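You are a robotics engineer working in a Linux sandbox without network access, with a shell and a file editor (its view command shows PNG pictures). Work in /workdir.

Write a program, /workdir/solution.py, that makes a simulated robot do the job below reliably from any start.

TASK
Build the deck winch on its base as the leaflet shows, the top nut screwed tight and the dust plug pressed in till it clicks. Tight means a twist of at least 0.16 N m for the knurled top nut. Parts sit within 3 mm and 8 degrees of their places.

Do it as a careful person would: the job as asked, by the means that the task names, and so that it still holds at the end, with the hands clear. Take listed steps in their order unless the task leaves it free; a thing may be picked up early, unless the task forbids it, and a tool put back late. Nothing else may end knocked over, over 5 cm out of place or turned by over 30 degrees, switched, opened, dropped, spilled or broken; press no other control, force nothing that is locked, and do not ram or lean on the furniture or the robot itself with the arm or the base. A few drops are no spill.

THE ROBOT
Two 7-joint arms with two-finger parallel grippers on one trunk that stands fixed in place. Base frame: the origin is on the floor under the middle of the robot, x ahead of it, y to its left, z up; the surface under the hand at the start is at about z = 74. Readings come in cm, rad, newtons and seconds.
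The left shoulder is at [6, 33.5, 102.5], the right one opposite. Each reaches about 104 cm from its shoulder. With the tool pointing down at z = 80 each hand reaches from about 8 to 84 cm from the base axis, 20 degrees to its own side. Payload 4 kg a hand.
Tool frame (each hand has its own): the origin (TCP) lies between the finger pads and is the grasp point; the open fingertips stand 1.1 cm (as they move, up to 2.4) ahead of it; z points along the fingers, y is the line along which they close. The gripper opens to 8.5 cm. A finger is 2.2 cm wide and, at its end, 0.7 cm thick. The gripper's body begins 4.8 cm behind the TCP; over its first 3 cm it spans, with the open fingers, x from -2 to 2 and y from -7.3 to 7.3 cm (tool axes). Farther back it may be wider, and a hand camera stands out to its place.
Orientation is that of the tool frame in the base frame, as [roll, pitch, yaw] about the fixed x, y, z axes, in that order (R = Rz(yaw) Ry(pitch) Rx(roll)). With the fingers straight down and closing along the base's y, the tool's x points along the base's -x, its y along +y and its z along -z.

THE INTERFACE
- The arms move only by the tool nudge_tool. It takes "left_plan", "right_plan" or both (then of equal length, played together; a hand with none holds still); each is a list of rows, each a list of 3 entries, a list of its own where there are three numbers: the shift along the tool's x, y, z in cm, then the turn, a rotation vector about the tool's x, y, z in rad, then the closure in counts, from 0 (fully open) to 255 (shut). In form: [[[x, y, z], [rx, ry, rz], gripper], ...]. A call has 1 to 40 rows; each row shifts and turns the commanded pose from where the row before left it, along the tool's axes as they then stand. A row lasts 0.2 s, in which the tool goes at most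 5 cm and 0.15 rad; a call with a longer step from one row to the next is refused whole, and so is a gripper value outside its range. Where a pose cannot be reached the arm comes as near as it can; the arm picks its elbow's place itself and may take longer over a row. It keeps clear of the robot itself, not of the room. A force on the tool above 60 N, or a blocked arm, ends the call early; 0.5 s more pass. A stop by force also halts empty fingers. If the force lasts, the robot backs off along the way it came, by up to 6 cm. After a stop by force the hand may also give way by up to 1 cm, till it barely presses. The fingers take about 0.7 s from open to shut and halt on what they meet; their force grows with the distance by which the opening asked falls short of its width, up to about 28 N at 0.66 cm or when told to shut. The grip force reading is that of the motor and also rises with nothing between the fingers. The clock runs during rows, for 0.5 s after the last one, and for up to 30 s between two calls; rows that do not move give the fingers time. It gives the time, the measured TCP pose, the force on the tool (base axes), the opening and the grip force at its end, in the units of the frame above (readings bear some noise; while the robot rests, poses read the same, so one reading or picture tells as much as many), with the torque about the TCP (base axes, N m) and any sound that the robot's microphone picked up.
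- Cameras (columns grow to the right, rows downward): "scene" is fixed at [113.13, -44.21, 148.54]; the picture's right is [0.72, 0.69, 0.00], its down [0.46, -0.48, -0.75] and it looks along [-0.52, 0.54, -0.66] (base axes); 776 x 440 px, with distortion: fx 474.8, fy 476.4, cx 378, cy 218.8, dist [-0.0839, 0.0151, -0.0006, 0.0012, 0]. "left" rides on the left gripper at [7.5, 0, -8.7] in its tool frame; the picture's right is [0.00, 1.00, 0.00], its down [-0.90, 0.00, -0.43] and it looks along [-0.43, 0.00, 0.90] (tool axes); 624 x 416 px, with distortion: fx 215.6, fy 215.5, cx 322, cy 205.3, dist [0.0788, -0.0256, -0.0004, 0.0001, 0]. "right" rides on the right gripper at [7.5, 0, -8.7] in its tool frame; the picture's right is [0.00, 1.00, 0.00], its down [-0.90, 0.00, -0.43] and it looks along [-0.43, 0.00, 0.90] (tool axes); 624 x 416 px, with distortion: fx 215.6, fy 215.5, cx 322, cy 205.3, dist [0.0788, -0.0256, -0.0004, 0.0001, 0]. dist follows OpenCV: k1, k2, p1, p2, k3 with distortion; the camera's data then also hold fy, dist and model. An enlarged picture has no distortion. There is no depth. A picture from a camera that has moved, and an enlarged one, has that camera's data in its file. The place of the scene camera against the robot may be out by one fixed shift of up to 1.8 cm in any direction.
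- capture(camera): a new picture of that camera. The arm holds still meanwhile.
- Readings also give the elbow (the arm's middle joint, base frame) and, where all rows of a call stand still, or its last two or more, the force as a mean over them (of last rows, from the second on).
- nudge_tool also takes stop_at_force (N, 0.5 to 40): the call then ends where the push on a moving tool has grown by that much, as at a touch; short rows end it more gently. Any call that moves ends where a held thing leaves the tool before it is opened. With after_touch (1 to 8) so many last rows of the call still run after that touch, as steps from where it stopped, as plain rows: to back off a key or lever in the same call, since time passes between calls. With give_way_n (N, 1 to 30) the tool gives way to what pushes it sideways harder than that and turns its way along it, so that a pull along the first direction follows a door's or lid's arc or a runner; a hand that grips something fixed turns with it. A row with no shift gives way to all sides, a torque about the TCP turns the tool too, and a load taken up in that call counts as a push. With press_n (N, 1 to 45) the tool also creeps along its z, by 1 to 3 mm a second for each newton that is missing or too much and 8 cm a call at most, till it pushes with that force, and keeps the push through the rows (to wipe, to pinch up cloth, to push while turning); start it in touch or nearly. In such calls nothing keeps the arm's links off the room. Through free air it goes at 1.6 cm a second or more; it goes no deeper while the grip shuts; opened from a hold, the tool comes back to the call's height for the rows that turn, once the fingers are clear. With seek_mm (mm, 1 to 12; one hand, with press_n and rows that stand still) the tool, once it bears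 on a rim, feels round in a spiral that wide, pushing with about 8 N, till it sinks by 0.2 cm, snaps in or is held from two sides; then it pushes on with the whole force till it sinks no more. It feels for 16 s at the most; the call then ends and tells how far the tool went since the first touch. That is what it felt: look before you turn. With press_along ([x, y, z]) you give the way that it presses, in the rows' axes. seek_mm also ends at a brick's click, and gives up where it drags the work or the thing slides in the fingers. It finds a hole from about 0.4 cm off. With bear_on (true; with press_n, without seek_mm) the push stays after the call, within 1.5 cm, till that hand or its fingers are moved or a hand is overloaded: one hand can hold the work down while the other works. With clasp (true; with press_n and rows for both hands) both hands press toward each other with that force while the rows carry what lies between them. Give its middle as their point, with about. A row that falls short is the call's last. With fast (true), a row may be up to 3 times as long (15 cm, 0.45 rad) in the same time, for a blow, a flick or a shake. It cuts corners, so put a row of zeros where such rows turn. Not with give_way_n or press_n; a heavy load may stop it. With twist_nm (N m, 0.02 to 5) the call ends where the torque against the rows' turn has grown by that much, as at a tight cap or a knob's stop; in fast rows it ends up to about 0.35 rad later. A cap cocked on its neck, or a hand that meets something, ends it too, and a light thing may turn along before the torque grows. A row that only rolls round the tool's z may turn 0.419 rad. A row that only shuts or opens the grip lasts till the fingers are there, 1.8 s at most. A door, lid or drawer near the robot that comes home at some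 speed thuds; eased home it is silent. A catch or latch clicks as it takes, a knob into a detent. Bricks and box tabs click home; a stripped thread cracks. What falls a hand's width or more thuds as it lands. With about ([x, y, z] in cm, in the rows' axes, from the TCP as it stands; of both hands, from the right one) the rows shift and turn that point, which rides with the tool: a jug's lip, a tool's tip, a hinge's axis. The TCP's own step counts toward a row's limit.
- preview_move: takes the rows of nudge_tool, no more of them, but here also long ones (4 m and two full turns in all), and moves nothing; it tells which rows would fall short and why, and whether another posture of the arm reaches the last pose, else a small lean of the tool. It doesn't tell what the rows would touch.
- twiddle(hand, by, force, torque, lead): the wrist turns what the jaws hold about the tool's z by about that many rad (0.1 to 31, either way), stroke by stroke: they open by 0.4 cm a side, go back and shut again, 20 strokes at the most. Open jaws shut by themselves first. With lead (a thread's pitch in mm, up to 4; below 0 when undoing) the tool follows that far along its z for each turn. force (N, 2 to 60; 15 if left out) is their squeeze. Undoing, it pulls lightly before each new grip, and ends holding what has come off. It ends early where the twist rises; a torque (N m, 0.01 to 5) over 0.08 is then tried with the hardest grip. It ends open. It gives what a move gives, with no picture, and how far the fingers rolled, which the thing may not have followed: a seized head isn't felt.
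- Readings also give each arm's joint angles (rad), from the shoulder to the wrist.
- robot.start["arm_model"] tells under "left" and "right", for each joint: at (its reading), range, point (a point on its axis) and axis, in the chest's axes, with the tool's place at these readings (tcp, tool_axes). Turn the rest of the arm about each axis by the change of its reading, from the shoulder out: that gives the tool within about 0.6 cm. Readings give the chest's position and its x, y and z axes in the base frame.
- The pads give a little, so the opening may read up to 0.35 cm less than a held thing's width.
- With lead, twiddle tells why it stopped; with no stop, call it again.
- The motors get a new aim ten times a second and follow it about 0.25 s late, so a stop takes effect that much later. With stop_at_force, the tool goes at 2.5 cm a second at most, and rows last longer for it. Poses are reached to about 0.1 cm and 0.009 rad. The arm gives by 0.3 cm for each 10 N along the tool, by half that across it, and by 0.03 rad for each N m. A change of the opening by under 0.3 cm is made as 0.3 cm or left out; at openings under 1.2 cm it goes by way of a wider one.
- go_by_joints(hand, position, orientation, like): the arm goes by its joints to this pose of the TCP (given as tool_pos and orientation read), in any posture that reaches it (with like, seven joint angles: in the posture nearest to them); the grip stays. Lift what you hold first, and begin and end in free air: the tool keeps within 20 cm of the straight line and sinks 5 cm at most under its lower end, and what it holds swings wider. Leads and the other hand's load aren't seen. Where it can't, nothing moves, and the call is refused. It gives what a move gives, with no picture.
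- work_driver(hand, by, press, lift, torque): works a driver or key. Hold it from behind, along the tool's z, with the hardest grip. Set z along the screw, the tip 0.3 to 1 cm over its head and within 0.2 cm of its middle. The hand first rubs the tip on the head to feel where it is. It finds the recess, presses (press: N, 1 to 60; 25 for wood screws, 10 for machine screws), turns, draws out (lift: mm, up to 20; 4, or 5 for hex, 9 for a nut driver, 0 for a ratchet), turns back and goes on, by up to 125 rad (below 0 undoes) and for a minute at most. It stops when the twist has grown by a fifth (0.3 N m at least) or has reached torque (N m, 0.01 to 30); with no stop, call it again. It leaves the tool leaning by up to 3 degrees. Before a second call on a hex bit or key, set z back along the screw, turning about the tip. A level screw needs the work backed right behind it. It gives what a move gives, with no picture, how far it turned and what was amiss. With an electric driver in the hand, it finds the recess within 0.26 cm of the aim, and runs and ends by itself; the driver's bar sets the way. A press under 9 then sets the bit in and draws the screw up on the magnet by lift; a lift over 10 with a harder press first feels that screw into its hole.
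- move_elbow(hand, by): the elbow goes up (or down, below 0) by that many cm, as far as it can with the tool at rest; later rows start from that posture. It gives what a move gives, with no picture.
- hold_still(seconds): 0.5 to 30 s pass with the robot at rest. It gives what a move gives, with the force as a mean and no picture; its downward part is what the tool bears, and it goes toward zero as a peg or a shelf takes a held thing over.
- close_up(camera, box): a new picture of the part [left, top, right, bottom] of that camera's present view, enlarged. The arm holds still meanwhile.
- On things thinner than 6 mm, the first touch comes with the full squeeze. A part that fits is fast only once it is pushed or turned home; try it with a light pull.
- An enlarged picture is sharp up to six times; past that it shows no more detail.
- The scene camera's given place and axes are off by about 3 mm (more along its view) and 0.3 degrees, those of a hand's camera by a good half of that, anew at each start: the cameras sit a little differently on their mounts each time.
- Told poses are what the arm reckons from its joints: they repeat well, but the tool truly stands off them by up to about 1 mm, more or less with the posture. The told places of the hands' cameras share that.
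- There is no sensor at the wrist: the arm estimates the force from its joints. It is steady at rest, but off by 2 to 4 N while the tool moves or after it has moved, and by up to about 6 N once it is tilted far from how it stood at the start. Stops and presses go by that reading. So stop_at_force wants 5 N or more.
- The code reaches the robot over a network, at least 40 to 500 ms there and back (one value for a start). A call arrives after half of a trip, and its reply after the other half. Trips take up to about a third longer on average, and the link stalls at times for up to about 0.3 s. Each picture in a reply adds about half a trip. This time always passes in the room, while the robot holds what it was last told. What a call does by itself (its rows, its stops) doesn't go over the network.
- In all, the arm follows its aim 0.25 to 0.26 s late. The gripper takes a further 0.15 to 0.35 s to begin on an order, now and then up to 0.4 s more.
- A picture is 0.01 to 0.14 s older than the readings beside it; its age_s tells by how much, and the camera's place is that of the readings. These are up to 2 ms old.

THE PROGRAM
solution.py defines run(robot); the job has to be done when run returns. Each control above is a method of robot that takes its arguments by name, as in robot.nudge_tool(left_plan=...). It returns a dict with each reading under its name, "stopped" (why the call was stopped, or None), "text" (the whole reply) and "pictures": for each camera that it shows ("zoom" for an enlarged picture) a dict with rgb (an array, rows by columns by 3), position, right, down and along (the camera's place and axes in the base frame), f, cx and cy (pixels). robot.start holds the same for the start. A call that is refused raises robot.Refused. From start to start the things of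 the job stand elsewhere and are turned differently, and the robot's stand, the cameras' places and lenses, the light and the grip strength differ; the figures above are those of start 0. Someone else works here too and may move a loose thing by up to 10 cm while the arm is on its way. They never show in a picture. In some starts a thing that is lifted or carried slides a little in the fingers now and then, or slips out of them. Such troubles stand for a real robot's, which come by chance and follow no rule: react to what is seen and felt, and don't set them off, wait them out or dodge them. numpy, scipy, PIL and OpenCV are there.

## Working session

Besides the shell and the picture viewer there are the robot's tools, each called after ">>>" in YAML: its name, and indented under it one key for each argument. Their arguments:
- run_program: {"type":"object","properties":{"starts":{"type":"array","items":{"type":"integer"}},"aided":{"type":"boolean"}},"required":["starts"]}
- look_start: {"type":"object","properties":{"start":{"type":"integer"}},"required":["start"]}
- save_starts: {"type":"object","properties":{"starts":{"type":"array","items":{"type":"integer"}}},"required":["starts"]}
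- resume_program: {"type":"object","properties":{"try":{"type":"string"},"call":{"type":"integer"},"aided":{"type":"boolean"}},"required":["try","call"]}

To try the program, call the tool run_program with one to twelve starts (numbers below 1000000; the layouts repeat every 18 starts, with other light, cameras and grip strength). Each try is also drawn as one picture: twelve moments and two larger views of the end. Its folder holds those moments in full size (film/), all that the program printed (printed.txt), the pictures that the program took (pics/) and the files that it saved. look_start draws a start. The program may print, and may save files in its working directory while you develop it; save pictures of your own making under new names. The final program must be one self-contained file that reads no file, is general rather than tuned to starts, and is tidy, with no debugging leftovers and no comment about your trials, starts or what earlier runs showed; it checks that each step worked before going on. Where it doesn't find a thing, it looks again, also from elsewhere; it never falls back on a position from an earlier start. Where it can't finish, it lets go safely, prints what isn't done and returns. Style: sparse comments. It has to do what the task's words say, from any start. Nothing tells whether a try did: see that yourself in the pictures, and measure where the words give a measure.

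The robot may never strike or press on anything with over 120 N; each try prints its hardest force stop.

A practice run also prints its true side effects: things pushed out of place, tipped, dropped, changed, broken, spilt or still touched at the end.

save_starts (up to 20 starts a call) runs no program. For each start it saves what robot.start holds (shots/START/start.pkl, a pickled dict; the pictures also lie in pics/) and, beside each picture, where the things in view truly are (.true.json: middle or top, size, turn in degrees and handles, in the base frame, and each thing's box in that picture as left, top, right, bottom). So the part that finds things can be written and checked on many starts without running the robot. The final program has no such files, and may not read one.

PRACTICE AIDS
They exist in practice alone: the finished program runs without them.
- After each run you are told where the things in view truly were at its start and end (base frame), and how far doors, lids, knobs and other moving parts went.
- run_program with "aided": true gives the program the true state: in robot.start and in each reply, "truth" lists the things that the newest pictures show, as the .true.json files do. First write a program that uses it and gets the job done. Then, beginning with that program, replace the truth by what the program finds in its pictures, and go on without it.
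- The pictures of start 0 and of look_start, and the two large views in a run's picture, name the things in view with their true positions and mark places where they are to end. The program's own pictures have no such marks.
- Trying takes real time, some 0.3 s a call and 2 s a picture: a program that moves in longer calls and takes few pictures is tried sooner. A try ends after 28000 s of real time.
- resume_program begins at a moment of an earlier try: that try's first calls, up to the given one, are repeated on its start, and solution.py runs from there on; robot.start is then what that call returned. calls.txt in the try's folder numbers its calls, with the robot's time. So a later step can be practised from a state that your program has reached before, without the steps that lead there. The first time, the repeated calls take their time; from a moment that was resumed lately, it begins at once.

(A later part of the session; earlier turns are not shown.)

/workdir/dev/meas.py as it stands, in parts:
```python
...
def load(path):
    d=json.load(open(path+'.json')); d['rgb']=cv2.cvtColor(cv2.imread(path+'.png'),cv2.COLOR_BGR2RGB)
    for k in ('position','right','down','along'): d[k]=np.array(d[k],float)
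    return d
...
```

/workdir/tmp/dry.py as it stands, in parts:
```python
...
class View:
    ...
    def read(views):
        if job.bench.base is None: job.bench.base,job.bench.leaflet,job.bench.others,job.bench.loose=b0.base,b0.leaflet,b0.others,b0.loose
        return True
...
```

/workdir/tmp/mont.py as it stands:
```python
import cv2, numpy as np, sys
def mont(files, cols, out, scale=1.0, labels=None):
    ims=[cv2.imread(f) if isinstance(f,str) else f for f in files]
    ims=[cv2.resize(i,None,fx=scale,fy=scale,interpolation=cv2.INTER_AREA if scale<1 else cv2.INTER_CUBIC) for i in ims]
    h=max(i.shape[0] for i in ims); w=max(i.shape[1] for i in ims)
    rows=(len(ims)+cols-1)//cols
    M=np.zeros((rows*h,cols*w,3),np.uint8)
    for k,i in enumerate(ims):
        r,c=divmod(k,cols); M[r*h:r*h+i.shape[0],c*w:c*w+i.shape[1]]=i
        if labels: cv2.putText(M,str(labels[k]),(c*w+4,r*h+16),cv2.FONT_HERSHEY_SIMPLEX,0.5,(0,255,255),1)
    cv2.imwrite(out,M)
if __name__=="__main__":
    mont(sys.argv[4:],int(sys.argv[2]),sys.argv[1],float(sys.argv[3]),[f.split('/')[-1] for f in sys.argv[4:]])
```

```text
[341]  aim [ 0.02 -0.03 -0.04] 0.00
[342]  sink [ 0.05 -0.03 -0.04] False [-1.5, 0.0, 5.5] 4.45
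[347]  over nut right [-0.04 -0.02  0.02 -0.01 -0.  ]
[348]  twiddle 12.01 None [57.02 -7.12 86.75 -4.94 -0.01] None
[349]   * twiddle the twist at the wrist rose to the torque asked for {}
[349]  twiddle 18.66 the twist at the wrist rose to the torque asked for [57.03 -7.12 86.61 -4.61  0.  ] None
[351]  check [-0.04 -0.03 -0.01] 0.72
[351] take dust plug left [53.21 15.97 74.03] cost 3.80 offset [0.   0.   3.76] tilt 0.00 yaws 60.00 60.00
[355]  look [ 0.04 -0.09  0.  ] 0.37
[357]  down [ 0.03 -0.06  0.04  0.   -0.01] False [1.4, 0.5, -1.0]
[358]  shut 0.00 [ 0.3  -0.14  0.9  -0.   -0.01] [-1.0, 1.4, 12.1]
[359] TROUBLE the jaws did not shut on the dust plug
[388] survey [57.05 -7.05 74.03] [('thrust washer', [58.2, 4.4, 74.0]), ('dust plug', [53.9, 15.4, 74.0])]
[388] take dust plug left [53.93 15.38 74.03] cost 2.63 offset [-0.5   0.    3.46] tilt -12.00 yaws 180.00 255.00
[390]  look [ 0.1  -0.05  0.  ] 0.27
[392]  down [0.02 0.01 0.11 0.01 0.01] False [-0.6, 2.1, -0.3]
[393]  shut 0.96 [0.28 0.09 0.79 0.01 0.01] [-0.1, 2.6, 10.3]
[394] TROUBLE the jaws did not shut on the dust plug
[395] TROUBLE the left arm fell short
[424] survey [57.05 -7.05 74.03] [('thrust washer', [58.3, 4.4, 74.0]), ('dust plug', [53.4, 15.3, 74.0]), ('gear pin', [92.9, 32.8, 74.0])]
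[424] take dust plug left [53.42 15.26 74.03] cost 3.80 offset [0.   0.   3.76] tilt 0.00 yaws 60.00 60.00
[426]  look [ 0.14 -0.14  0.  ] 0.31
[429]  down [ 0.02 -0.01  0.05  0.01  0.  ] False [2.3, -0.2, 0.1]
[430]   * nudge_tool stopped in row 1 (left hand): the held thing left the tool; the commanded pose is now the measured one {}
[430]  shut 0.00 [ 0.19  0.06  0.97  0.01 -0.  ] [3.1, 0.0, -0.8]
[431] TROUBLE the jaws did not shut on the dust plug
[431] SKIPPED dust plug
The winch is built.
[434] clock [894.3]

start 14: the program ran to its end; ended at 777 s after 296 calls; force stops 0; side effects: none; picture: runs/022_start14/film.png
truly, at the start (base frame, cm): gear pin middle [69.7, -27.9, 75.2], turned 33.0 degrees; winch gear middle [64.9, -8.7, 74.6], turned 158.0 degrees; roller bearing middle [91.3, -6.2, 74.9], turned -15.0 degrees; gear pin middle [63.7, 20.5, 75.2], turned 100.0 degrees; winch gear middle [82.2, 9.4, 74.6], turned -157.0 degrees; roller bearing middle [52.0, 0.4, 74.9], turned -118.0 degrees; thrust washer middle [66.0, -18.0, 75.0], turned 90.0 degrees; bearing spacer middle [58.6, -19.6, 74.6], turned 159.0 degrees; winch drum middle [59.7, 40.0, 77.5], turned -115.0 degrees; drive shaft middle [66.3, 26.6, 77.2], turned -7.0 degrees; knurled top nut middle [54.6, 7.8, 74.7], turned 51.0 degrees; dust plug middle [62.4, 1.4, 74.9], turned 146.0 degrees; winch leaflet middle [37.6, 16.3, 87.3], turned 89.0 degrees; glove box middle [29.0, -38.0, 77.0], turned 93.0 degrees
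truly, at the end (base frame, cm): winch gear middle [68.0, 15.1, 77.3], turned 158.0 degrees; roller bearing middle [68.0, 12.0, 82.6], turned -15.0 degrees; roller bearing middle [68.0, 12.0, 79.6], turned -118.0 degrees; thrust washer middle [68.0, 12.0, 78.5], turned 30.0 degrees; bearing spacer middle [68.0, 12.0, 81.1], turned 159.0 degrees; winch drum middle [68.1, 11.9, 80.3], turned -115.0 degrees; drive shaft middle [68.0, 12.0, 83.0], turned -6.0 degrees; knurled top nut middle [68.0, 12.0, 84.6], turned 44.0 degrees; dust plug middle [68.0, 12.0, 86.3], turned 145.0 degrees; glove box middle [29.0, -38.0, 77.0], turned 93.0 degrees; screw box middle [29.0, 64.0, 76.9], turned 84.0 degrees; winch leaflet middle [37.6, 16.3, 87.3], turned 89.0 degrees; screw box middle [29.0, -76.0, 76.5], turned 95.0 degrees
base [ 0.02  0.04 -0.03] 0.50
[229]  aim [ 0.   -0.09  0.02] 0.23
[230]  aim [-0.08 -0.01  0.01] 0.23
[231]  aim [ 0.04  0.04 -0.03] -0.40
[232]  sink [0.06 0.02 0.04] False [-3.5, -0.2, 4.8] 2.05
[235]  check [ 0.01 -0.03  0.1 ] 0.67
[235] take drum left [59.68 40.07 74.02] cost 0.48 offset [-0.06  0.    6.48] tilt -12.00 yaws 30.00 30.00
[238]  look [-0.04 -0.03  0.  ] 0.63
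[240]  down [ 0.01  0.    0.09 -0.01  0.  ] False [0.5, -0.4, 2.4]
[241]  shut 5.76 [ 0.02  0.01  0.04 -0.    0.  ] [-0.9, -1.5, 2.1]
[246]  hold [ 0.06 -0.01 -0.03] -0.04 0.68
[246]  hold [ 0.06 -0.01 -0.03]
[246]  base [ 0.   -0.05  0.02] 0.48
[247]  aim [-0.01  0.05  0.04] 0.06
[248]  aim [ 0.05 -0.01 -0.06] 0.11
[249]  sink [ 0.1  -0.01 -0.02] False [-0.1, -0.7, 4.1] 5.76
[252]  check [ 0.13 -0.09  0.  ] 0.68
[252] take top nut left [54.65  7.85 74.02] cost 0.44 offset [0.   0.   2.45] tilt 0.00 yaws 0.00 0.00
[255]  look [-0.   -0.02  0.  ] 0.67
[257]  down [0.02 0.03 0.06 0.   0.  ] False [-0.9, -0.9, 1.0]
[258]  shut 4.39 [0.03 0.02 0.08 0.   0.  ] [-1.3, -0.7, 0.7]
[263]  hold [-0.02 -0.    0.01] 0.19 0.57
[263]  hold [-0.01 -0.   -0.  ]
[263]  base [ 0.12 -0.1  -0.01] 0.39
[264]  aim [-0.01  0.08 -0.02] -0.00
[265]  aim [ 0.03 -0.02  0.07] -0.06
[266]  sink [ 0.04  0.1  -0.03] False [-1.7, 0.9, 4.3] 4.32
[272]  over nut left [ 0.03 -0.03 -0.   -0.    0.  ]
[273]  twiddle 12.01 None [68.   12.04 86.61  2.66  0.01] None
[274]   * twiddle the twist at the wrist rose to the torque asked for {}
[274]  twiddle 18.62 the twist at the wrist rose to the torque asked for [68.01 12.05 86.4   3.12  0.01] None
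[276]  check [ 0.    0.03 -0.04] 0.57
[276] take dust plug left [62.43  1.47 74.02] cost 0.94 offset [0.   0.   3.31] tilt 0.00 yaws 105.00 105.00
[279]  look [-0.04 -0.08  0.  ] 0.70
[281]  down [-0.    0.07  0.01  0.   -0.  ] False [-1.1, -1.5, 0.3]
[282]  shut 2.48 [-0.    0.06  0.02  0.   -0.  ] [-1.1, -1.5, 0.3]
[287]  hold [-0.01  0.   -0.01] 0.27 0.53
[287]  hold [ 0.    0.   -0.02]
[287]  base [ 0.   -0.   -0.04] 0.47
[288]  aim [ 0.07 -0.04 -0.04] 0.11
[289]  aim [-0.01 -0.   -0.  ] -0.34
[290]  sink [-0.01  0.03  0.07] True [-1.8, 0.2, 1.3] 2.48
[291]   * nudge_tool stopped in row 9 (left hand): the force on the tool changed by as much as was asked; the commanded pose now lies on the row's line, as far along as the tool got {'heard': 'snap'}
[291]  press [67.97 12.06 85.4 ] [-1.2, 0.4, 1.3] snap
[294]  check [-0.01  0.04 -0.11] 0.54
The winch is built.
[296] clock [776.6]

start 16: the program ran to its end; ended at 621 s after 272 calls; force stops 0; side effects: none; picture: runs/022_start16/film.png
truly, at the start (base frame, cm): gear pin middle [68.9, 22.4, 75.2], turned 88.0 degrees; winch gear middle [76.7, 7.8, 74.6], turned -179.0 degrees; roller bearing middle [56.8, -21.5, 74.9], turned 174.0 degrees; gear pin middle [51.9, -26.0, 75.2], turned 4.0 degrees; winch gear middle [79.5, 1.2, 74.6], turned 169.0 degrees; roller bearing middle [81.2, -27.7, 74.9], turned -32.0 degrees; thrust washer middle [66.0, -23.0, 75.0], turned 90.0 degrees; bearing spacer middle [57.5, -10.1, 74.6], turned 6.0 degrees; winch drum middle [59.1, 40.8, 77.5], turned -28.0 degrees; drive shaft middle [58.9, 5.9, 77.2], turned -33.0 degrees; knurled top nut middle [46.9, 26.5, 74.7], turned 10.0 degrees; dust plug middle [51.8, 12.3, 74.9], turned -130.0 degrees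; winch leaflet middle [36.3, -4.6, 87.3], turned 91.0 degrees; glove box middle [29.0, -43.0, 77.0], turned 93.0 degrees
truly, at the end (base frame, cm): gear pin middle [68.0, 10.2, 77.1], turned 87.0 degrees; winch gear middle [68.0, 4.0, 77.3], turned 166.0 degrees; roller bearing middle [68.1, 7.0, 79.6], turned 174.0 degrees; gear pin middle [68.0, 3.9, 77.0], turned 5.0 degrees; winch gear middle [68.0, 10.2, 77.3], turned 139.0 degrees; roller bearing middle [68.0, 6.9, 82.6], turned -33.0 degrees; thrust washer middle [68.1, 7.0, 78.5], turned 165.0 degrees; bearing spacer middle [68.0, 6.9, 81.1], turned 5.0 degrees; winch drum middle [68.1, 6.9, 80.3], turned -28.0 degrees; drive shaft middle [68.0, 7.0, 83.0], turned -32.0 degrees; knurled top nut middle [68.0, 7.0, 84.6], turned 11.0 degrees; dust plug middle [68.0, 7.0, 86.3], turned -130.0 degrees; glove box middle [29.0, -43.0, 77.0], turned 93.0 degrees; screw box middle [29.0, 59.0, 76.9], turned 84.0 degrees
 0.02  0.  ] 0.11
[206]  aim [-0.   -0.05 -0.05] 0.11
[207]  aim [ 0.02 -0.06  0.02] -0.06
[208]  sink [ 0.14  0.03 -0.03] False [-1.1, -0.4, 3.2] 2.20
[211]  check [-0.03  0.01  0.02] 0.74
[211] take drum left [59.18 40.9  74.07] cost 0.41 offset [-0.06  0.    6.48] tilt -12.00 yaws 15.00 15.00
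[214]  look [-0.14 -0.05  0.  ] 0.70
[216]  down [-0.02 -0.03 -0.    0.    0.  ] False [0.4, 0.4, -0.5]
[217]  shut 5.64 [ 0.   -0.02  0.02 -0.01  0.  ] [0.8, 0.5, -0.4]
[222]  hold [ 0.09  0.   -0.03] -0.04 0.79
[222]  hold [ 0.09  0.   -0.03]
[222]  base [-0.04 -0.04  0.01] 0.00
[223]  aim [0.06 0.   0.05] -0.17
[224]  aim [-0.03  0.05 -0.02] -0.29
[225]  aim [-0.02  0.04  0.01] -0.00
[226]  sink [ 0.06 -0.06 -0.02] False [-1.0, 0.1, 2.4] 5.64
[229]  check [ 0.07 -0.07 -0.02] 0.77
[229] take top nut left [46.87 26.48 74.07] cost 1.12 offset [0.   0.   2.45] tilt 0.00 yaws 75.00 75.00
[232]  look [ 0.02 -0.01  0.  ] 0.75
[234]  down [ 0.04 -0.01  0.01 -0.    0.  ] False [1.2, 0.6, 0.0]
[235]  shut 4.44 [ 0.04  0.    0.03 -0.    0.  ] [0.9, 0.7, 0.0]
[240]  hold [ 0.03  0.   -0.01] 0.28 0.65
[240]  hold [ 0.05  0.   -0.03]
[240]  base [ 0.07 -0.05 -0.02] 0.46
[241]  aim [-0.06  0.02  0.01] 0.40
[242]  aim [ 0.07  0.01 -0.02] -0.06
[243]  aim [ 0.04 -0.03  0.03] -0.23
[244]  sink [-0.08  0.03 -0.06] False [-2.1, 0.8, 2.4] 4.44
[249]  over nut left [ 0.02  0.04 -0.04  0.    0.  ]
[250]  twiddle 12.01 None [67.97  7.08 86.75 -0.22 -0.01] None
[251]   * twiddle the twist at the wrist rose to the torque asked for {}
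[251]  twiddle 18.52 the twist at the wrist rose to the torque asked for [67.97  7.1  86.57  2.43  0.01] None
[253]  check [-0.02  0.01 -0.06] 0.61
[253] take dust plug left [51.71 12.31 74.07] cost 1.20 offset [0.5  0.   3.46] tilt 12.00 yaws 135.00 135.00
[256]  look [0.08 0.   0.  ] 0.78
[258]  down [ 0.   -0.07  0.08 -0.    0.  ] False [-0.2, -0.4, -0.3]
[259]  shut 2.48 [ 0.01 -0.02  0.1   0.   -0.  ] [-0.1, -0.8, -0.4]
[264]  hold [ 0.03  0.01 -0.01] 0.49 0.68
[264]  hold [ 0.05  0.   -0.02]
[264]  base [ 0.01 -0.   -0.02] 0.56
[265]  aim [ 0.    0.02 -0.  ] -0.06
[266]  sink [ 0.07 -0.03 -0.  ] False [-0.7, -0.1, 4.4] 2.48
[267]   * nudge_tool stopped in row 9 (left hand): the force on the tool changed by as much as was asked; the commanded pose now lies on the row's line, as far along as the tool got {'heard': 'snap'}
[267]  press [68.06  7.06 85.44] [-0.4, -0.1, 0.8] snap
[270]  check [ 0.02  0.02 -0.14] 0.53
The winch is built.
[272] clock [620.5]

start 17: the program ran to its end; ended at 667 s after 246 calls; force stops 0; side effects: none; picture: runs/022_start17/film.png
truly, at the start (base frame, cm): gear pin middle [45.8, 18.4, 75.2], turned -141.0 degrees; winch gear middle [74.9, 21.0, 74.6], turned -115.0 degrees; roller bearing middle [58.6, 13.7, 74.9], turned 155.0 degrees; gear pin middle [40.9, 10.9, 75.2], turned 31.0 degrees; winch gear middle [43.4, -4.6, 74.6], turned 42.0 degrees; roller bearing middle [71.8, 1.3, 74.9], turned 149.0 degrees; thrust washer middle [59.0, 23.0, 75.0], turned -90.0 degrees; bearing spacer middle [62.1, 31.0, 74.6], turned 59.0 degrees; winch drum middle [63.9, -31.5, 77.5], turned 38.0 degrees; drive shaft middle [61.1, -21.2, 77.2], turned -92.0 degrees; knurled top nut middle [71.6, -8.4, 74.7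], turned 73.0 degrees; dust plug middle [65.4, 9.4, 74.9], turned -30.0 degrees
truly, at the end (base frame, cm): winch gear middle [57.0, -10.1, 77.3], turned -99.0 degrees; roller bearing middle [57.1, -7.0, 79.6], turned 155.0 degrees; roller bearing middle [57.0, -7.0, 82.6], turned 149.0 degrees; thrust washer middle [57.0, -7.1, 78.5], turned -165.0 degrees; bearing spacer middle [57.0, -7.1, 81.1], turned 59.0 degrees; winch drum middle [57.0, -7.1, 80.3], turned 44.0 degrees; drive shaft middle [57.0, -7.1, 83.0], turned -83.0 degrees; knurled top nut middle [57.0, -7.0, 84.6], turned 74.0 degrees; dust plug middle [57.0, -7.1, 86.3], turned -29.0 degrees
, 1.5]
[181]  hold [-0.03  0.01 -0.02] -0.03 0.55
[181]  hold [-0.03  0.01 -0.02]
[181]  base [ 0.01 -0.02 -0.01] 0.49
[182]  aim [-0.03 -0.01 -0.  ] -0.11
[183]  sink [ 0.04 -0.    0.06] False [-0.7, -0.7, 4.7] 2.05
[186]  check [ 0.04 -0.03  0.03] 0.66
[186] take drum right [ 63.79 -31.51  74.01] cost 0.30 offset [0.   0.   6.45] tilt 0.00 yaws -60.00 -60.00
[189]  look [-0.02  0.11  0.  ] 0.62
[191]  down [-0.03  0.01  0.08  0.    0.  ] False [0.9, 0.6, 0.7]
[192]  shut 5.72 [-0.01  0.01  0.11  0.01 -0.  ] [1.2, 0.3, 2.6]
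[197]  hold [-0.01  0.   -0.1 ] 0.39 0.73
[197]  hold [ 0.03  0.   -0.1 ]
[197]  base [-0.01 -0.02 -0.  ] 0.69
[198]  aim [-0.08  0.01  0.01] 0.29
[199]  aim [0.05 0.02 0.01] -0.23
[200]  aim [ 0.05  0.02 -0.02] -0.23
[201]  sink [ 0.07 -0.05 -0.03] False [-1.8, -1.0, 2.7] 5.62
[204]  check [ 0.08 -0.06  0.  ] 0.74
[204] take top nut right [71.55 -8.36 74.01] cost 1.19 offset [-0.23  0.    2.55] tilt 12.00 yaws -135.00 -135.00
[207]  look [-0.06 -0.07  0.  ] 0.75
[209]  down [ 0.03  0.    0.09 -0.   -0.  ] False [-0.7, -0.9, 0.5]
[210]  shut 4.46 [ 0.03  0.03  0.1  -0.01 -0.01] [-0.2, -1.4, 0.5]
[215]  hold [-0.02  0.01 -0.01] 0.05 0.66
[215]  hold [-0.02  0.01 -0.01]
[215]  base [ 0.05 -0.09 -0.03] 0.60
[216]  aim [ 0.    0.04 -0.04] -0.29
[217]  sink [-0.01  0.1  -0.03] False [-0.2, -0.9, 2.6] 4.46
[222]  over nut right [ 0.06 -0.02  0.    0.    0.  ]
[223]  twiddle 12.01 None [56.96 -7.04 86.72 -4.93  0.01] None
[224]   * twiddle the twist at the wrist rose to the torque asked for {}
[224]  twiddle 18.67 the twist at the wrist rose to the torque asked for [56.92 -6.95 86.57 -4.5   0.  ] None
[226]  check [ 0.02 -0.04 -0.05] 0.74
[226] take dust plug left [65.32  9.25 74.01] cost 1.32 offset [0.   0.   3.31] tilt 0.00 yaws 60.00 60.00
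[230]  look [-0.09  0.01  0.  ] 0.54
[232]  down [-0.06  0.04 -0.01 -0.    0.  ] False [0.3, -0.1, -0.2]
[233]  shut 2.48 [-0.05  0.04 -0.   -0.    0.  ] [0.4, -0.1, -0.1]
[238]  hold [ 0.01 -0.01 -0.09] 1.06 0.52
[238]  hold [ 0.05 -0.   -0.11]
[238]  base [-0.04 -0.11 -0.02] 0.57
[239]  aim [ 0.04 -0.01 -0.  ] 0.17
[240]  sink [ 0.03 -0.04 -0.08] False [0.2, -0.2, 4.2] 2.48
[241]   * nudge_tool stopped in row 9 (left hand): the force on the tool changed by as much as was asked; the commanded pose now lies on the row's line, as far along as the tool got {'heard': 'snap'}
[241]  press [56.94 -7.1  85.32] [0.4, -0.7, 0.5] snap
[244]  check [ 0.03 -0.06 -0.27] 0.57
The winch is built.
[246] clock [666.8]
```

```bash
cd /workdir; for s in 0 3 4 5 6 7 8 10 12 14 16 17; do echo "== $s"; grep -E "TROUBLE|SKIPPED|Traceback|Error" runs/022_start$s/printed.txt | cut -c1-120; grep -E " sink" runs/022_start$s/printed.txt | wc -l; done
```

```text
== 0
14
== 3
12
== 4
15
== 5
12
== 6
[169] TROUBLE the jaws did not shut on the bearing spacer
13
== 7
[41] TROUBLE the gear pin left the fingers
[84] TROUBLE no gear pin is to be seen
[113] TROUBLE no gear pin is to be seen
[113] SKIPPED gear pin
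[158] TROUBLE the thrust washer left the fingers
[192] TROUBLE the jaws did not shut on the thrust washer
[228] TROUBLE the thrust washer left the fingers
[229] TROUBLE the right arm was stopped: stopped in row 1 (right hand): the held thing left the tool; the commanded pose
[229] SKIPPED thrust washer
[237] TROUBLE the roller bearing left the fingers
[300] TROUBLE no roller bearing is to be seen
[329] TROUBLE no roller bearing is to be seen
[329] SKIPPED roller bearing
12
== 8
12
== 10
13
== 12
[60] TROUBLE the gear pin left the fingers
[88] TROUBLE no gear pin is to be seen
[88] SKIPPED gear pin
[136] TROUBLE the thrust washer left the fingers
[170] TROUBLE the jaws did not shut on the thrust washer
[205] TROUBLE the jaws did not shut on the thrust washer
[240] TROUBLE the jaws did not shut on the thrust washer
[240] SKIPPED thrust washer
[359] TROUBLE the jaws did not shut on the dust plug
[394] TROUBLE the jaws did not shut on the dust plug
[395] TROUBLE the left arm fell short
[431] TROUBLE the jaws did not shut on the dust plug
[431] SKIPPED dust plug
10
== 14
[110] TROUBLE the right arm fell short
[111] TROUBLE the right arm fell short
12
== 16
12
== 17
12
```

```bash
cd /workdir; grep -vE " aim| down| base \[" runs/022_start7/printed.txt | cut -c1-150 | head -90
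```

```text
[4] calibrate left [-0.25 -0.09  0.52] 0.76
[18] calibrate right [0.   0.05 0.18] 0.71
[30] survey [ 61.95 -12.03  74.03] [('drum', [56.5, -35.1, 74.0]), ('top nut', [78.7, -20.2, 74.0]), ('thrust washer', [63.8, 18.0, 74.8]), ('roller b
[32] gauge [ 61.99 -12.09  74.04] [0. 0. 0.] 0.78
[32] take gear pin right [ 51.01 -12.    74.04] cost 2.13 offset [-0.7   0.    3.65] tilt 0.00 yaws -90.00 -90.00
[35]  look [0.04 0.03 0.  ] 0.74
[38]  shut 0.80 [-0.01 -0.04 -0.02  0.01 -0.  ] [-0.1, 0.8, 1.6]
[41]   * nudge_tool stopped in row 7 (right hand): the held thing left the tool; the commanded pose is now the measured one {}
[41] TROUBLE the gear pin left the fingers
[69] survey [ 61.99 -12.09  74.04] [('drum', [56.4, -35.1, 74.0]), ('top nut', [78.7, -20.3, 74.0]), ('thrust washer', [63.8, 18.0, 74.8]), ('roller b
[69] take gear pin right [67.38 -3.23 74.04] cost 3.37 offset [-0.7   0.    3.65] tilt 0.00 yaws -90.00 -90.00
[71]  look [ 0.12 -0.03  0.  ] 0.67
[74]  shut 0.80 [ 0.04  0.04  0.02 -0.    0.  ] [-0.1, -0.6, 0.5]
[79]  hold [-0.06  0.01  0.01] 0.24 0.42
[79]  hold [-0.05  0.02  0.01]
[81]  sink [0.01 0.01 0.12] False [-1.4, 1.2, 7.2] 0.80
[84]  check [0.02 0.03 0.18] 0.69
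[84] TROUBLE no gear pin is to be seen
[113] survey [ 61.99 -12.09  74.04] [('drum', [56.5, -35.1, 74.0]), ('top nut', [78.7, -20.2, 74.0]), ('thrust washer', [63.8, 18.0, 74.8]), ('roller 
[113] TROUBLE no gear pin is to be seen
[113] SKIPPED gear pin
[113] take gear right [61.68 -0.38 74.04] cost 1.80 offset [-0.7   0.    2.64] tilt 0.00 yaws -75.00 -90.00
[115]  look [ 0.   -0.04  0.  ] 0.47
[118]  shut 2.80 [0.08 0.02 0.08 0.   0.01] [-0.7, 1.3, 2.8]
[123]  hold [-0.03 -0.    0.01] -0.22 0.41
[123]  hold [-0.04 -0.    0.01]
[125]  sink [ 0.01 -0.01 -0.  ] False [-0.8, 0.6, 5.6] 2.80
[128]  check [0.05 0.03 0.02] 0.33
[128] take gear right [76.17 -4.2  74.04] cost 4.39 offset [-0.97  0.    2.83] tilt -24.00 yaws -15.00 -270.00
[131]  look [ 0.09 -0.11  0.  ] 0.39
[134]  shut 2.76 [-0.03  0.06  0.05  0.    0.  ] [0.2, 1.1, 0.8]
[140]  hold [-0.01 -0.01 -0.04] -0.07 0.39
[140]  hold [-0.02 -0.01 -0.03]
[144]  sink [-0.    0.02 -0.  ] False [-1.3, -0.8, 4.7] 2.76
[147]  check [ 0.02  0.02 -0.04] 0.39
[147] take thrust washer left [63.85 18.04 74.84] cost 5.58 offset [ 0.58 -0.    1.86] tilt 24.00 yaws 180.00 120.00
[152]  look [ 0.01 -0.03  0.  ] 0.67
[155]  shut 4.40 [-0.01 -0.    0.08 -0.    0.  ] [0.7, 3.4, 1.9]
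[158]   * nudge_tool stopped in row 9 (left hand): the held thing left the tool; the commanded pose is now the measured one {'heard': 'thud'}
[158] TROUBLE the thrust washer left the fingers
[186] survey [ 61.99 -12.09  74.04] [('drum', [56.5, -35.1, 74.0]), ('top nut', [78.7, -20.2, 74.0]), ('thrust washer', [62.9, 3.9, 74.0]), ('roller b
[186] take thrust washer right [62.86  3.9  74.04] cost 5.64 offset [0.   0.   2.31] tilt 0.00 yaws -60.00 -60.00
[188]  look [ 0.04 -0.05  0.  ] 0.64
[191]  shut 0.00 [ 0.04  0.11  0.42 -0.01 -0.  ] [-1.8, -0.8, 6.6]
[192] TROUBLE the jaws did not shut on the thrust washer
[221] survey [ 61.99 -12.09  74.04] [('drum', [56.5, -35.1, 74.0]), ('top nut', [78.6, -20.2, 74.0]), ('thrust washer', [63.9, 4.5, 74.0]), ('roller b
[221] take thrust washer right [63.89  4.53 74.04] cost 6.15 offset [0.   0.   2.31] tilt 0.00 yaws -60.00 -60.00
[223]  look [ 0.08 -0.06  0.  ] 0.63
[226]  shut 4.36 [ 0.03  0.04 -0.    0.    0.  ] [0.2, 0.1, 1.3]
[228]   * nudge_tool None {'heard': 'thud'}
[228] TROUBLE the thrust washer left the fingers
[229]   * nudge_tool stopped in row 1 (right hand): the held thing left the tool; the commanded pose is now the measured one {}
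[229] TROUBLE the right arm was stopped: stopped in row 1 (right hand): the held thing left the tool; the commanded pose is now the measured one
[229] SKIPPED thrust washer
[229] take roller bearing right [44.13 20.95 74.04] cost 1.57 offset [0.   0.   2.67] tilt 0.00 yaws -60.00 -60.00
[231]  look [-0.01 -0.03  0.  ] 0.58
[234]  shut 3.60 [-0.04 -0.01 -0.03 -0.01 -0.  ] [0.6, 0.8, 1.0]
[237]   * nudge_tool stopped in row 11 (right hand): the held thing left the tool; the commanded pose is now the measured one {}
[237] TROUBLE the roller bearing left the fingers
[265] survey [ 61.99 -12.09  74.04] [('drum', [56.5, -35.1, 74.0]), ('top nut', [78.7, -20.3, 74.0]), ('thrust washer', [61.4, 11.0, 74.0]), ('roller 
[265] take roller bearing left [79.11 19.04 74.04] cost 2.28 offset [0.3  0.   2.75] tilt 24.00 yaws 135.00 135.00
[267]  look [0.07 0.03 0.  ] 0.60
[270]  shut 3.56 [ 0.   -0.04  0.05  0.    0.  ] [0.6, 2.0, 0.7]
[275]  hold [-0.    0.01  0.01] 0.17 0.53
[275]  hold [0.   0.01 0.01]
[277]  sink [-0.05  0.07 -0.29] False [3.3, 1.2, 1.6] 3.56
[280]  check [-0.04  0.1  -0.38] 0.52
[280] take bearing spacer right [46.   -1.78 74.04] cost 0.30 offset [0.   0.   2.58] tilt 0.00 yaws -60.00 -60.00
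[285]  look [ 0.02 -0.01  0.  ] 0.71
[288]  shut 3.40 [ 0.02  0.    0.04  0.   -0.01] [0.1, 0.9, 1.3]
[293]  hold [ 0.   -0.01 -0.01] 0.16 0.67
[293]  hold [ 0.01 -0.01 -0.02]
[297]  sink [ 0.02 -0.05 -0.28] False [-0.2, 1.7, 0.6] 3.40
[300]  check [ 0.04 -0.02 -0.41] 0.71
[300] TROUBLE no roller bearing is to be seen
[329] survey [ 61.99 -12.09  74.04] [('drum', [56.5, -35.1, 74.0]), ('top nut', [78.7, -20.3, 74.0]), ('thrust washer', [61.4, 11.0, 74.0]), ('dust pl
[329] TROUBLE no roller bearing is to be seen
[329] SKIPPED roller bearing
[329] take drive shaft right [ 65.03 -20.55  74.04] cost 0.30 offset [0.   0.   7.63] tilt 0.00 yaws -60.00 -60.00
[331]  look [ 0.04 -0.01  0.  ] 0.59
[334]  shut 2.20 [-0.04 -0.04 -0.1  -0.    0.  ] [-0.4, 0.7, 0.3]
[339]  hold [ 0.06 -0.01  0.01] -0.45 0.54
[339]  hold [ 0.01 -0.01  0.01]
[343]  sink [-0.01 -0.02  4.76] True [-0.8, -0.1, -0.7] 2.20
[346]  hold [-0.03 -0.01 -0.14] -0.36 0.51
[346]  hold [-0.08 -0.01 -0.13]
[349]  sink [-0.09  0.05  4.89] True [-1.7, 0.5, -0.5] 2.20
[352]  hold [ 0.05  0.   -0.13] -0.29 0.52
[352]  hold [ 0.01  0.   -0.12]
[355]  sink [0.14 0.06 5.08] True [-0.7, 0.1, 0.8] 2.20
```

```bash
cd /workdir; cat > tmp/lg.py <<'E'
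import pickle, sys, numpy as np
np.set_printoptions(precision=2,suppress=True,linewidth=200)
def show(run,a,b,names=()):
    log=pickle.load(open(f'/workdir/runs/{run}/log.pkl','rb')); t=None
    for i,(n,k,r,p) in enumerate(log,1):
        c=r.get('clock')
        if a<=i<=b:
            h='left' if 'left_plan' in k or k.get('hand',k.get('camera'))=='left' else 'right'
            if c is not None: print(i,n[:5],h[0],len(k.get(h+'_plan',[])),f"t{c:.1f}(+{c-t:.1f})",np.array(r[h+'_tool_pos']),'w',r[h+'_grip_width'],'F',np.array(r.get(h+'_mean force',r[h+'_contact_force'])).round(1),(r['stopped'] or '')[:42],r.get('heard') or '',{x:y for x,y in r.items() if 'short' in x or 'reach' in x or 'short' in str(y) and x!='text'} or '')
            else: print(i,n[:5],h[0],[(x['name'][-7:],x['centre'],x['tilt']) for x in r.get('truth',[]) if any(m in x['name'] for m in names)])
        if c: t=c
if __name__=='__main__': show(sys.argv[1],int(sys.argv[2]),int(sys.argv[3]),sys.argv[4:])
E
python3 tmp/lg.py 022_start7 38 41 pin; python3 tmp/lg.py 022_start7 155 158;  python3 tmp/lg.py 022_start7 188 192 washer; python3 tmp/lg.py 022_start7 225 237 washer;  echo; python3 tmp/lg.py 022_start12 56 60 pin; python3 tmp/lg.py 022_start12 133 136;python3 tmp/lg.py 022_start12 166 170 washer; grep -E "take (gear pin|thrust)" runs/022_start12/printed.txt
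```

```text
38 nudge r 1 t79.3(+1.7) [ 51.04 -11.31  77.67] w 0.8 F [-0.1  0.9  1.6]   
39 nudge r 6 t81.3(+2.0) [ 51.04 -11.32  79.18] w 0.8 F [ 0.1  1.3 -0.4]   
40 nudge r 5 t83.2(+1.9) [ 51.12 -11.25  85.66] w 0.8 F [ 0.1  0.2 -1. ]   
41 nudge r 10 t85.3(+2.1) [61.36 -8.48 88.98] w 0.0 F [-0.7  0.3 -0.8] stopped in row 7 (right hand): the held th  
155 nudge l 1 t338.0(+2.0) [63.27 18.01 76.78] w 4.4 F [0.7 3.4 1.8]   
156 nudge l 6 t340.2(+2.2) [63.28 18.08 78.27] w 4.4 F [0.2 2.7 0. ]   
157 nudge l 5 t342.1(+1.9) [63.32 17.99 84.53] w 4.4 F [-1.7  2.3  1.1]   
158 nudge l 18 t344.6(+2.5) [62.36  0.38 86.71] w 2.84 F [-0.6  4.  -0.6] stopped in row 9 (left hand): the held thi thud 
188 close r [(' washer', [62.9, 3.9, 74.2], 0)]
189 nudge r 5 t412.8(+2.6) [62.88  3.81 77.41] w 5.44 F [-0.3  1.2  0.4]   
190 nudge r 6 t414.8(+2.0) [62.9   3.9  76.44] w 5.44 F [ 0.4 -0.4  1.2]   
191 nudge r 1 t417.1(+2.3) [62.94  3.96 76.77] w 0.0 F [-0.6 -0.4  4.6]   
192 nudge r 1 t419.4(+2.3) [62.89  3.93 76.76] w 5.4 F [ 0.  -0.   1.5]   
225 nudge r 6 t491.4(+2.0) [64.    4.5  76.31] w 5.4 F [ 0.  -0.2  1.6]   
226 nudge r 1 t494.1(+2.7) [64.01  4.51 76.35] w 4.36 F [0.2 0.2 1.4]   
227 nudge r 6 t496.2(+2.1) [63.95  4.49 77.9 ] w 4.36 F [-0.2  1.5 -0.6]   
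228 nudge r 5 t498.0(+1.8) [63.96  4.51 84.32] w 3.16 F [ 0.3  0.5 -0.7]  thud 
229 nudge r 21 t498.8(+0.8) [63.95  4.51 84.29] w 0.0 F [ 1.   0.3 -0.5] stopped in row 1 (right hand): the held th  
230 nudge r 12 t502.6(+3.8) [44.15 21.   84.46] w 4.6 F [ 1.   0.  -0.5]   
231 close r [(' washer', [61.5, 11.0, 74.2], 180)]
232 nudge r 5 t505.1(+2.5) [44.13 20.9  78.99] w 4.6 F [0.4 0.2 1.9]   
233 nudge r 8 t507.6(+2.5) [44.13 20.89 76.66] w 4.6 F [0.7 0.2 1.5]   
234 nudge r 1 t509.7(+2.1) [44.08 20.92 76.68] w 3.6 F [0.6 0.7 1. ]   
235 nudge r 6 t511.8(+2.1) [44.1  20.92 78.19] w 3.6 F [ 1.1  0.7 -1. ]   
236 nudge r 5 t513.7(+1.9) [44.09 20.99 84.63] w 3.6 F [ 0.4  0.1 -1.3]   
237 nudge r 21 t516.6(+2.9) [54.86  1.16 87.26] w 2.4 F [0.6 0.7 0.6] stopped in row 11 (right hand): the held t  

56 nudge r 8 t98.9(+2.1) [33.3  10.   77.65] w 1.89 F [ 0.6 -0.2  0.8]   
57 nudge r 1 t100.1(+1.2) [33.3  10.01 77.66] w 0.8 F [0.7 0.6 1.4]   
58 nudge r 6 t101.9(+1.8) [33.35 10.01 79.17] w 0.8 F [0.1 0.7 0.2]   
59 nudge r 5 t103.6(+1.7) [33.33  9.98 85.62] w 0.8 F [-0.2 -0.1 -0.6]   
60 nudge r 19 t105.2(+1.6) [40.54  3.63 87.02] w 0.0 F [-0.7  1.3  1.5] stopped in row 6 (right hand): the held th thud 
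133 nudge l 1 t253.7(+1.7) [58.97 22.92 76.88] w 4.42 F [2.2 1.3 1.6]   
134 nudge l 6 t255.5(+1.8) [59.01 23.   78.3 ] w 4.42 F [3.1 0.8 1.2]   
135 nudge l 5 t257.2(+1.7) [59.03 22.96 84.27] w 4.42 F [ 1.9  0.  -0.1]   
136 nudge l 19 t260.1(+2.9) [57.38 -0.18 87.66] w 1.47 F [1.4 2.  0. ] stopped in row 12 (left hand): the held th thud 
166 close r [(' washer', [57.3, 3.8, 74.2], 0)]
167 nudge r 5 t316.6(+1.7) [57.32  3.78 77.43] w 5.41 F [ 0.  -0.7  1. ]   
168 nudge r 6 t318.4(+1.8) [57.31  3.81 76.42] w 5.41 F [ 1.2 -0.2  1.7]   
169 nudge r 1 t320.4(+2.0) [57.49  3.88 76.77] w 0.0 F [0.9 0.1 5.3]   
170 nudge r 1 t322.4(+2.0) [57.45  3.85 76.8 ] w 5.41 F [0.3 0.3 2.2]   
[32] take gear pin right [45.78 -8.37 74.03] cost 2.09 offset [-0.7   0.    3.65] tilt 0.00 yaws -75.00 -75.00
[50] take gear pin right [33.18 10.9  74.03] cost 3.24 offset [-0.7   0.    3.65] tilt 0.00 yaws -270.00 -270.00
[124] take thrust washer left [58.78 23.1  74.83] cost 2.86 offset [-0.   -0.    1.91] tilt 0.00 yaws 180.00 105.00
[164] take thrust washer right [57.13  3.92 74.03] cost 5.06 offset [0.   0.   2.31] tilt 0.00 yaws -60.00 -60.00
[199] take thrust washer right [57.1   3.82 74.03] cost 5.06 offset [0.   0.   2.31] tilt 0.00 yaws -60.00 -60.00
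[234] take thrust washer right [57.55  4.01 74.03] cost 5.07 offset [0.   0.   2.31] tilt 0.00 yaws -60.00 -60.00
```

```bash
cd /workdir; for s in 0 4 6 10; do echo "== $s"; python3 - $s <<'E'
import sys,re
L=open(f'/workdir/runs/022_start{sys.argv[1]}/printed.txt').read().splitlines()
blocks=[]; 
for l in L:
    if ' take ' in l: blocks.append([])
    if blocks: blocks[-1].append(l)
for b in blocks:
    if sum(' sink' in l for l in b)>1 or any('TROUBLE' in l for l in b):
        last=None
        for l in b:
            if ' aim' in l: last=l; continue
            if ' sink' in l: print(last)
            if 'survey' not in l and not(' hold' in l and l.endswith(']')): print(l[:130])
E
done; python3 tmp/lg.py 022_start14 104 114
```

```text
== 0
[49] take gear pin left [60.43 13.   74.06] cost 6.27 offset [-1.19  0.    4.1 ] tilt -12.00 yaws 15.00 75.00
[52]  look [-0.1  -0.03  0.  ] 0.77
[54]  down [ 0.    0.02  0.04 -0.   -0.01] False [1.2, 0.1, 1.7]
[55]  shut 0.79 [ 0.    0.02  0.05 -0.   -0.01] [1.3, -0.1, 1.9]
[60]  hold [-0.02  0.   -0.  ] -0.23 0.49
[60]  base [-0.03 -0.02 -0.04] 0.60
[62]  aim [-0.04 -0.01  0.  ] -0.17
[63]  sink [-0.01 -0.05  0.71] True [0.2, 0.8, -1.6] 0.79
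[66]  hold [-0.19 -0.01 -0.04] -0.61 0.49
[66]  base [-0.01 -0.02 -0.02] 0.61
[68]  aim [0.01 0.02 0.03] -0.17
[69]  sink [0.04 0.01 1.18] True [-1.2, 1.2, -0.7] 0.79
[72]  hold [0.23 0.   0.01] -0.14 0.43
[72]  base [-0.03 -0.01 -0.04] 0.60
[74]  aim [-0.04  0.03  0.01] -0.17
[75]  sink [ 0.08 -0.01  0.13] False [-3.8, 1.7, 4.4] 0.79
[78]  check [-0.02 -0.06  0.1 ] 0.81
== 4
[50] take gear pin right [54.17 -5.99 74.06] cost 5.37 offset [-0.7  0.   4.3] tilt 0.00 yaws -270.00 -270.00
[53]  look [ 0.18 -0.13  0.  ] 0.73
[55]  down [-0.1  -0.08 -0.   -0.01 -0.  ] False [1.4, 0.4, 0.2]
[56]  shut 0.81 [-0.1  -0.07  0.01 -0.01 -0.  ] [1.4, 0.4, 0.3]
[61]  hold [-0.04 -0.    0.02] 0.27 0.53
[61]  base [ 0.01 -0.05 -0.05] 0.58
[62]  aim [-0.02  0.02  0.04] 0.11
[63]  sink [ 0.02 -0.04  0.84] True [1.2, 0.1, 0.6] 0.81
[66]  hold [-0.12 -0.   -0.01] 0.10 0.56
[66]  base [-0.01 -0.06 -0.05] 0.56
[67]  aim [0.04 0.01 0.03] -0.17
[68]  sink [ 0.04 -0.1   1.04] True [1.2, -1.1, -0.6] 0.81
[71]  hold [-0.    0.    0.01] 0.65 0.53
[71]  base [ 0.01 -0.05 -0.04] 0.57
[72]  aim [0.03 0.   0.06] 0.11
[73]  sink [ 0.13 -0.04  1.07] True [0.6, 1.0, 0.1] 0.81
[76]  hold [ 0.03 -0.    0.01] 0.58 0.51
[76]  base [ 0.03 -0.05 -0.04] 0.56
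[77]  aim [-0.    0.02 -0.  ] -0.29
[78]  sink [-0.09 -0.05  0.24] True [2.0, 0.9, 1.9] 0.81
[81]  check [-0.02 -0.13  0.18] 0.71
== 6
[137] take roller bearing right [43.48 11.17 74.05] cost 1.05 offset [0.   0.   2.67] tilt 0.00 yaws -60.00 -60.00
[142]  look [0.06 0.01 0.  ] 0.53
[144]  down [ 0.01 -0.    0.07 -0.    0.  ] False [1.1, -0.3, -0.1]
[145]  shut 3.49 [ 0.01 -0.    0.07 -0.    0.  ] [1.1, -0.3, -0.1]
[150]  hold [-0.07  0.01  0.06] 0.50 0.46
[150]  base [0.07 0.04 0.  ] 0.49
[151]  aim [ 0.04 -0.    0.03] -0.11
[152]  sink [-0.05 -0.01  5.95] True [1.2, 0.6, -0.1] 3.49
[155]  hold [-0.05 -0.   -0.11] 0.72 0.46
[155]  base [0.06 0.02 0.01] 0.47
[156]  aim [ 0.01  0.02 -0.06] 0.11
[157]  sink [-0.05  0.04  0.07] True [0.1, 0.5, 1.8] 3.49
[160]  check [0.04 0.04 0.01] 0.49
[160] take bearing spacer left [66.18 11.87 74.05] cost 2.56 offset [-0.2   0.    2.67] tilt 12.00 yaws 135.00 135.00
[165]  look [0.02 0.01 0.  ] 0.76
[167]  down [ 0.08 -0.01  0.01  0.   -0.  ] False [-1.2, 1.0, 1.0]
[168]  shut 0.00 [ 0.08 -0.01  0.03 -0.01 -0.  ] [-1.1, 0.6, 0.8]
[169] TROUBLE the jaws did not shut on the bearing spacer
== 10
[156] take bearing spacer right [ 45.51 -31.1   74.02] cost 1.67 offset [-0.2   0.    2.67] tilt 12.00 yaws -90.00 -135.00
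[159]  look [0.06 0.07 0.  ] 0.77
[161]  down [ 0.04 -0.03  0.04  0.    0.01] False [-0.2, -0.1, 0.7]
[162]  shut 3.48 [ 0.03 -0.02  0.04  0.    0.01] [-0.4, -0.2, 1.1]
[167]  hold [-0.01  0.01 -0.01] 0.23 0.70
[167]  base [0.01 0.07 0.1 ] 0.43
[169]  aim [-0.05  0.01 -0.03] -0.34
[170]  sink [-0.02 -0.06  2.75] True [0.3, -1.1, -0.8] 3.48
[173]  hold [ 0.04 -0.    0.04] -2.67 0.69
[173]  base [0.02 0.06 0.08] 0.43
[174]  aim [-0.02 -0.    0.02] -0.09
[175]  sink [-0.04 -0.04 -0.06] False [-1.0, -0.1, 4.5] 3.48
[178]  check [-0.01  0.03 -0.01] 0.72
104 nudge r 4 t246.1(+2.7) [68.03  7.86 87.07] w 3.74 F [ 1.9  2.5 -0.3]   
105 nudge r 20 t251.0(+4.9) [ 65.19 -17.9   84.43] w 5.36 F [1.8 2.1 2. ]   
106 close r []
107 nudge r 5 t253.5(+2.5) [ 65.02 -17.85  78.42] w 5.36 F [3.5 1.1 0.9]   
108 nudge r 7 t255.9(+2.4) [ 65.15 -17.86  76.56] w 5.36 F [2.7 4.1 0.3]   
109 nudge r 1 t257.9(+2.0) [ 65.15 -17.83  76.58] w 4.39 F [2.  3.6 0.4]   
110 nudge r 6 t260.2(+2.3) [ 65.16 -17.83  76.6 ] w 4.39 F [ 10.7   6.7 -24.5]   
111 nudge r 6 t262.4(+2.2) [ 65.12 -17.85  85.93] w 4.39 F [3.9 3.  0.5]   
112 nudge r 16 t266.8(+4.4) [ 52.31 -10.48  84.48] w 4.39 F [3.  3.4 0.1]   
113 nudge r 9 t269.4(+2.6) [ 52.42 -10.47  77.6 ] w 4.39 F [4.  3.5 0.6]   
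114 close r []
```

```bash
cd /workdir; grep -n -A4 "take thrust" runs/022_start14/printed.txt | head -6 | cut -c1-150; grep -h "take thrust" runs/022_start*/printed.txt | cut -c1-130 | sed 's/take thrust washer//'; python3 - <<'E'
import json,glob
for f in glob.glob('/workdir/shots/12/pics/*.true.json'):
    for t in json.load(open(f))['things']:
        if 'plug' in t['name']: print(t)
E
python3 tmp/lg.py 022_start12 355 355 plug; python3 tmp/lg.py 022_start12 390 390 plug; python3 tmp/lg.py 022_start12 426 426 plug; python3 tmp/lg.py 022_start6 165 165 spacer; grep -A1 TROUBLE runs/022_start6/printed.txt | grep -o "('bearing spacer[^)]*)"; ls runs/022_start12/pics | tail -30 | head -8
cat > tmp/pk.py <<'E'
import pickle,glob
def pic(run,call):
    log=pickle.load(open(f'/workdir/runs/{run}/log.pkl','rb')); files=sorted(glob.glob(f'/workdir/runs/{run}/pics/*.png'))[3:]
    return files[sum(bool(l[3]) for l in log[:call])-1]
if __name__=='__main__':
    import sys; print(*[pic(*(lambda a:(a[0],int(a[1])))(x.split(':'))) for x in sys.argv[1:]])
E
python3 tmp/mont.py tmp/m.png 3 0.8 $(python3 tmp/pk.py 022_start14:106 022_start14:114 022_start12:355 022_start12:390 022_start12:426 022_start12:166)
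```

```text
45:[103] take thrust washer right [ 66.04 -17.9   74.82] cost 5.46 offset [ 0.91 -0.    1.75] tilt 33.00 yaws -180.00 -105.00
46-[106]  look [-0.04  0.06  0.  ] 0.50
47-[108]  down [ 0.06 -0.02 -0.    0.    0.  ] False [2.4, 4.0, 0.4]
48-[109]  shut 4.39 [ 0.06  0.01  0.02  0.   -0.  ] [1.8, 3.2, 0.8]
49-[110] TROUBLE the right arm fell short
--
[110]  right [ 66.06 -17.93  74.86] cost 5.84 offset [ 0.91 -0.    1.75] tilt 33.00 yaws -180.00 -105.00
[122]  right [ 66.04 -27.95  74.82] cost 4.60 offset [ 0.58 -0.    1.86] tilt 24.00 yaws -180.00 -105.00
[124]  left [58.78 23.1  74.83] cost 2.86 offset [-0.   -0.    1.91] tilt 0.00 yaws 180.00 105.00
[164]  right [57.13  3.92 74.03] cost 5.06 offset [0.   0.   2.31] tilt 0.00 yaws -60.00 -60.00
[199]  right [57.1   3.82 74.03] cost 5.06 offset [0.   0.   2.31] tilt 0.00 yaws -60.00 -60.00
[234]  right [57.55  4.01 74.03] cost 5.07 offset [0.   0.   2.31] tilt 0.00 yaws -60.00 -60.00
[103]  right [ 66.04 -17.9   74.82] cost 5.46 offset [ 0.91 -0.    1.75] tilt 33.00 yaws -180.00 -105.00
[147]  left [ 52.9  -11.12  74.02] cost 5.76 offset [0.   0.   2.31] tilt 0.00 yaws 60.00 60.00
[115]  right [ 66.12 -23.1   74.87] cost 3.33 offset [ 0.58 -0.    1.86] tilt 24.00 yaws -180.00 -105.00
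[103]  left [58.86 22.89 74.81] cost 2.53 offset [-0.   -0.    1.91] tilt 0.00 yaws 180.00 105.00
[104]  left [64.01 18.12 74.82] cost 3.58 offset [ 0.58 -0.    1.86] tilt 24.00 yaws 180.00 120.00
[119]  left [63.34 17.96 74.86] cost 5.58 offset [ 0.58 -0.    1.86] tilt 24.00 yaws 180.00 120.00
[99]  left [ 66.32 -12.92  74.82] cost 3.43 offset [ 0.58 -0.    1.86] tilt 24.00 yaws 180.00 105.00
[119]  left [63.98 17.99 74.85] cost 5.65 offset [ 0.58 -0.    1.86] tilt 24.00 yaws 180.00 105.00
[147]  left [63.85 18.04 74.84] cost 5.58 offset [ 0.58 -0.    1.86] tilt 24.00 yaws 180.00 120.00
[186]  right [62.86  3.9  74.04] cost 5.64 offset [0.   0.   2.31] tilt 0.00 yaws -60.00 -60.00
[221]  right [63.89  4.53 74.04] cost 6.15 offset [0.   0.   2.31] tilt 0.00 yaws -60.00 -60.00
[103]  left [64.01 18.03 74.85] cost 5.58 offset [ 0.58 -0.    1.86] tilt 24.00 yaws 180.00 120.00
{'name': 'dust plug', 'centre': [53.3, 15.9, 75.0], 'size': [2.5, 2.5, 1.8], 'yaw': 17.0, 'tilt': 8, 'foot_top_z': [73.8, 76.1], 'box': [355, 192, 364, 200]}
{'name': 'dust plug', 'centre': [53.3, 15.9, 75.0], 'size': [2.5, 2.5, 1.8], 'yaw': 17.0, 'tilt': 8, 'foot_top_z': [73.8, 76.1], 'box': [474, 190, 488, 202]}
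{'name': 'dust plug', 'centre': [53.3, 15.9, 75.0], 'size': [2.5, 2.5, 1.8], 'yaw': 17.0, 'tilt': 8, 'foot_top_z': [73.8, 76.1], 'box': [327, 191, 339, 204]}
355 close l [('st plug', [53.3, 15.9, 75.0], 8)]
390 close l [('st plug', [53.8, 15.5, 74.9], 50)]
426 close l [('st plug', [53.7, 15.4, 74.9], 50)]
165 close l [(' spacer', [66.2, 11.8, 74.6], 0)]
('bearing spacer', [74.0, 14.0, 74.0])
452_left.json
452_left.png
453_zoom.json
453_zoom.png
455_left.json
455_left.png
456_zoom.json
456_zoom.png
```

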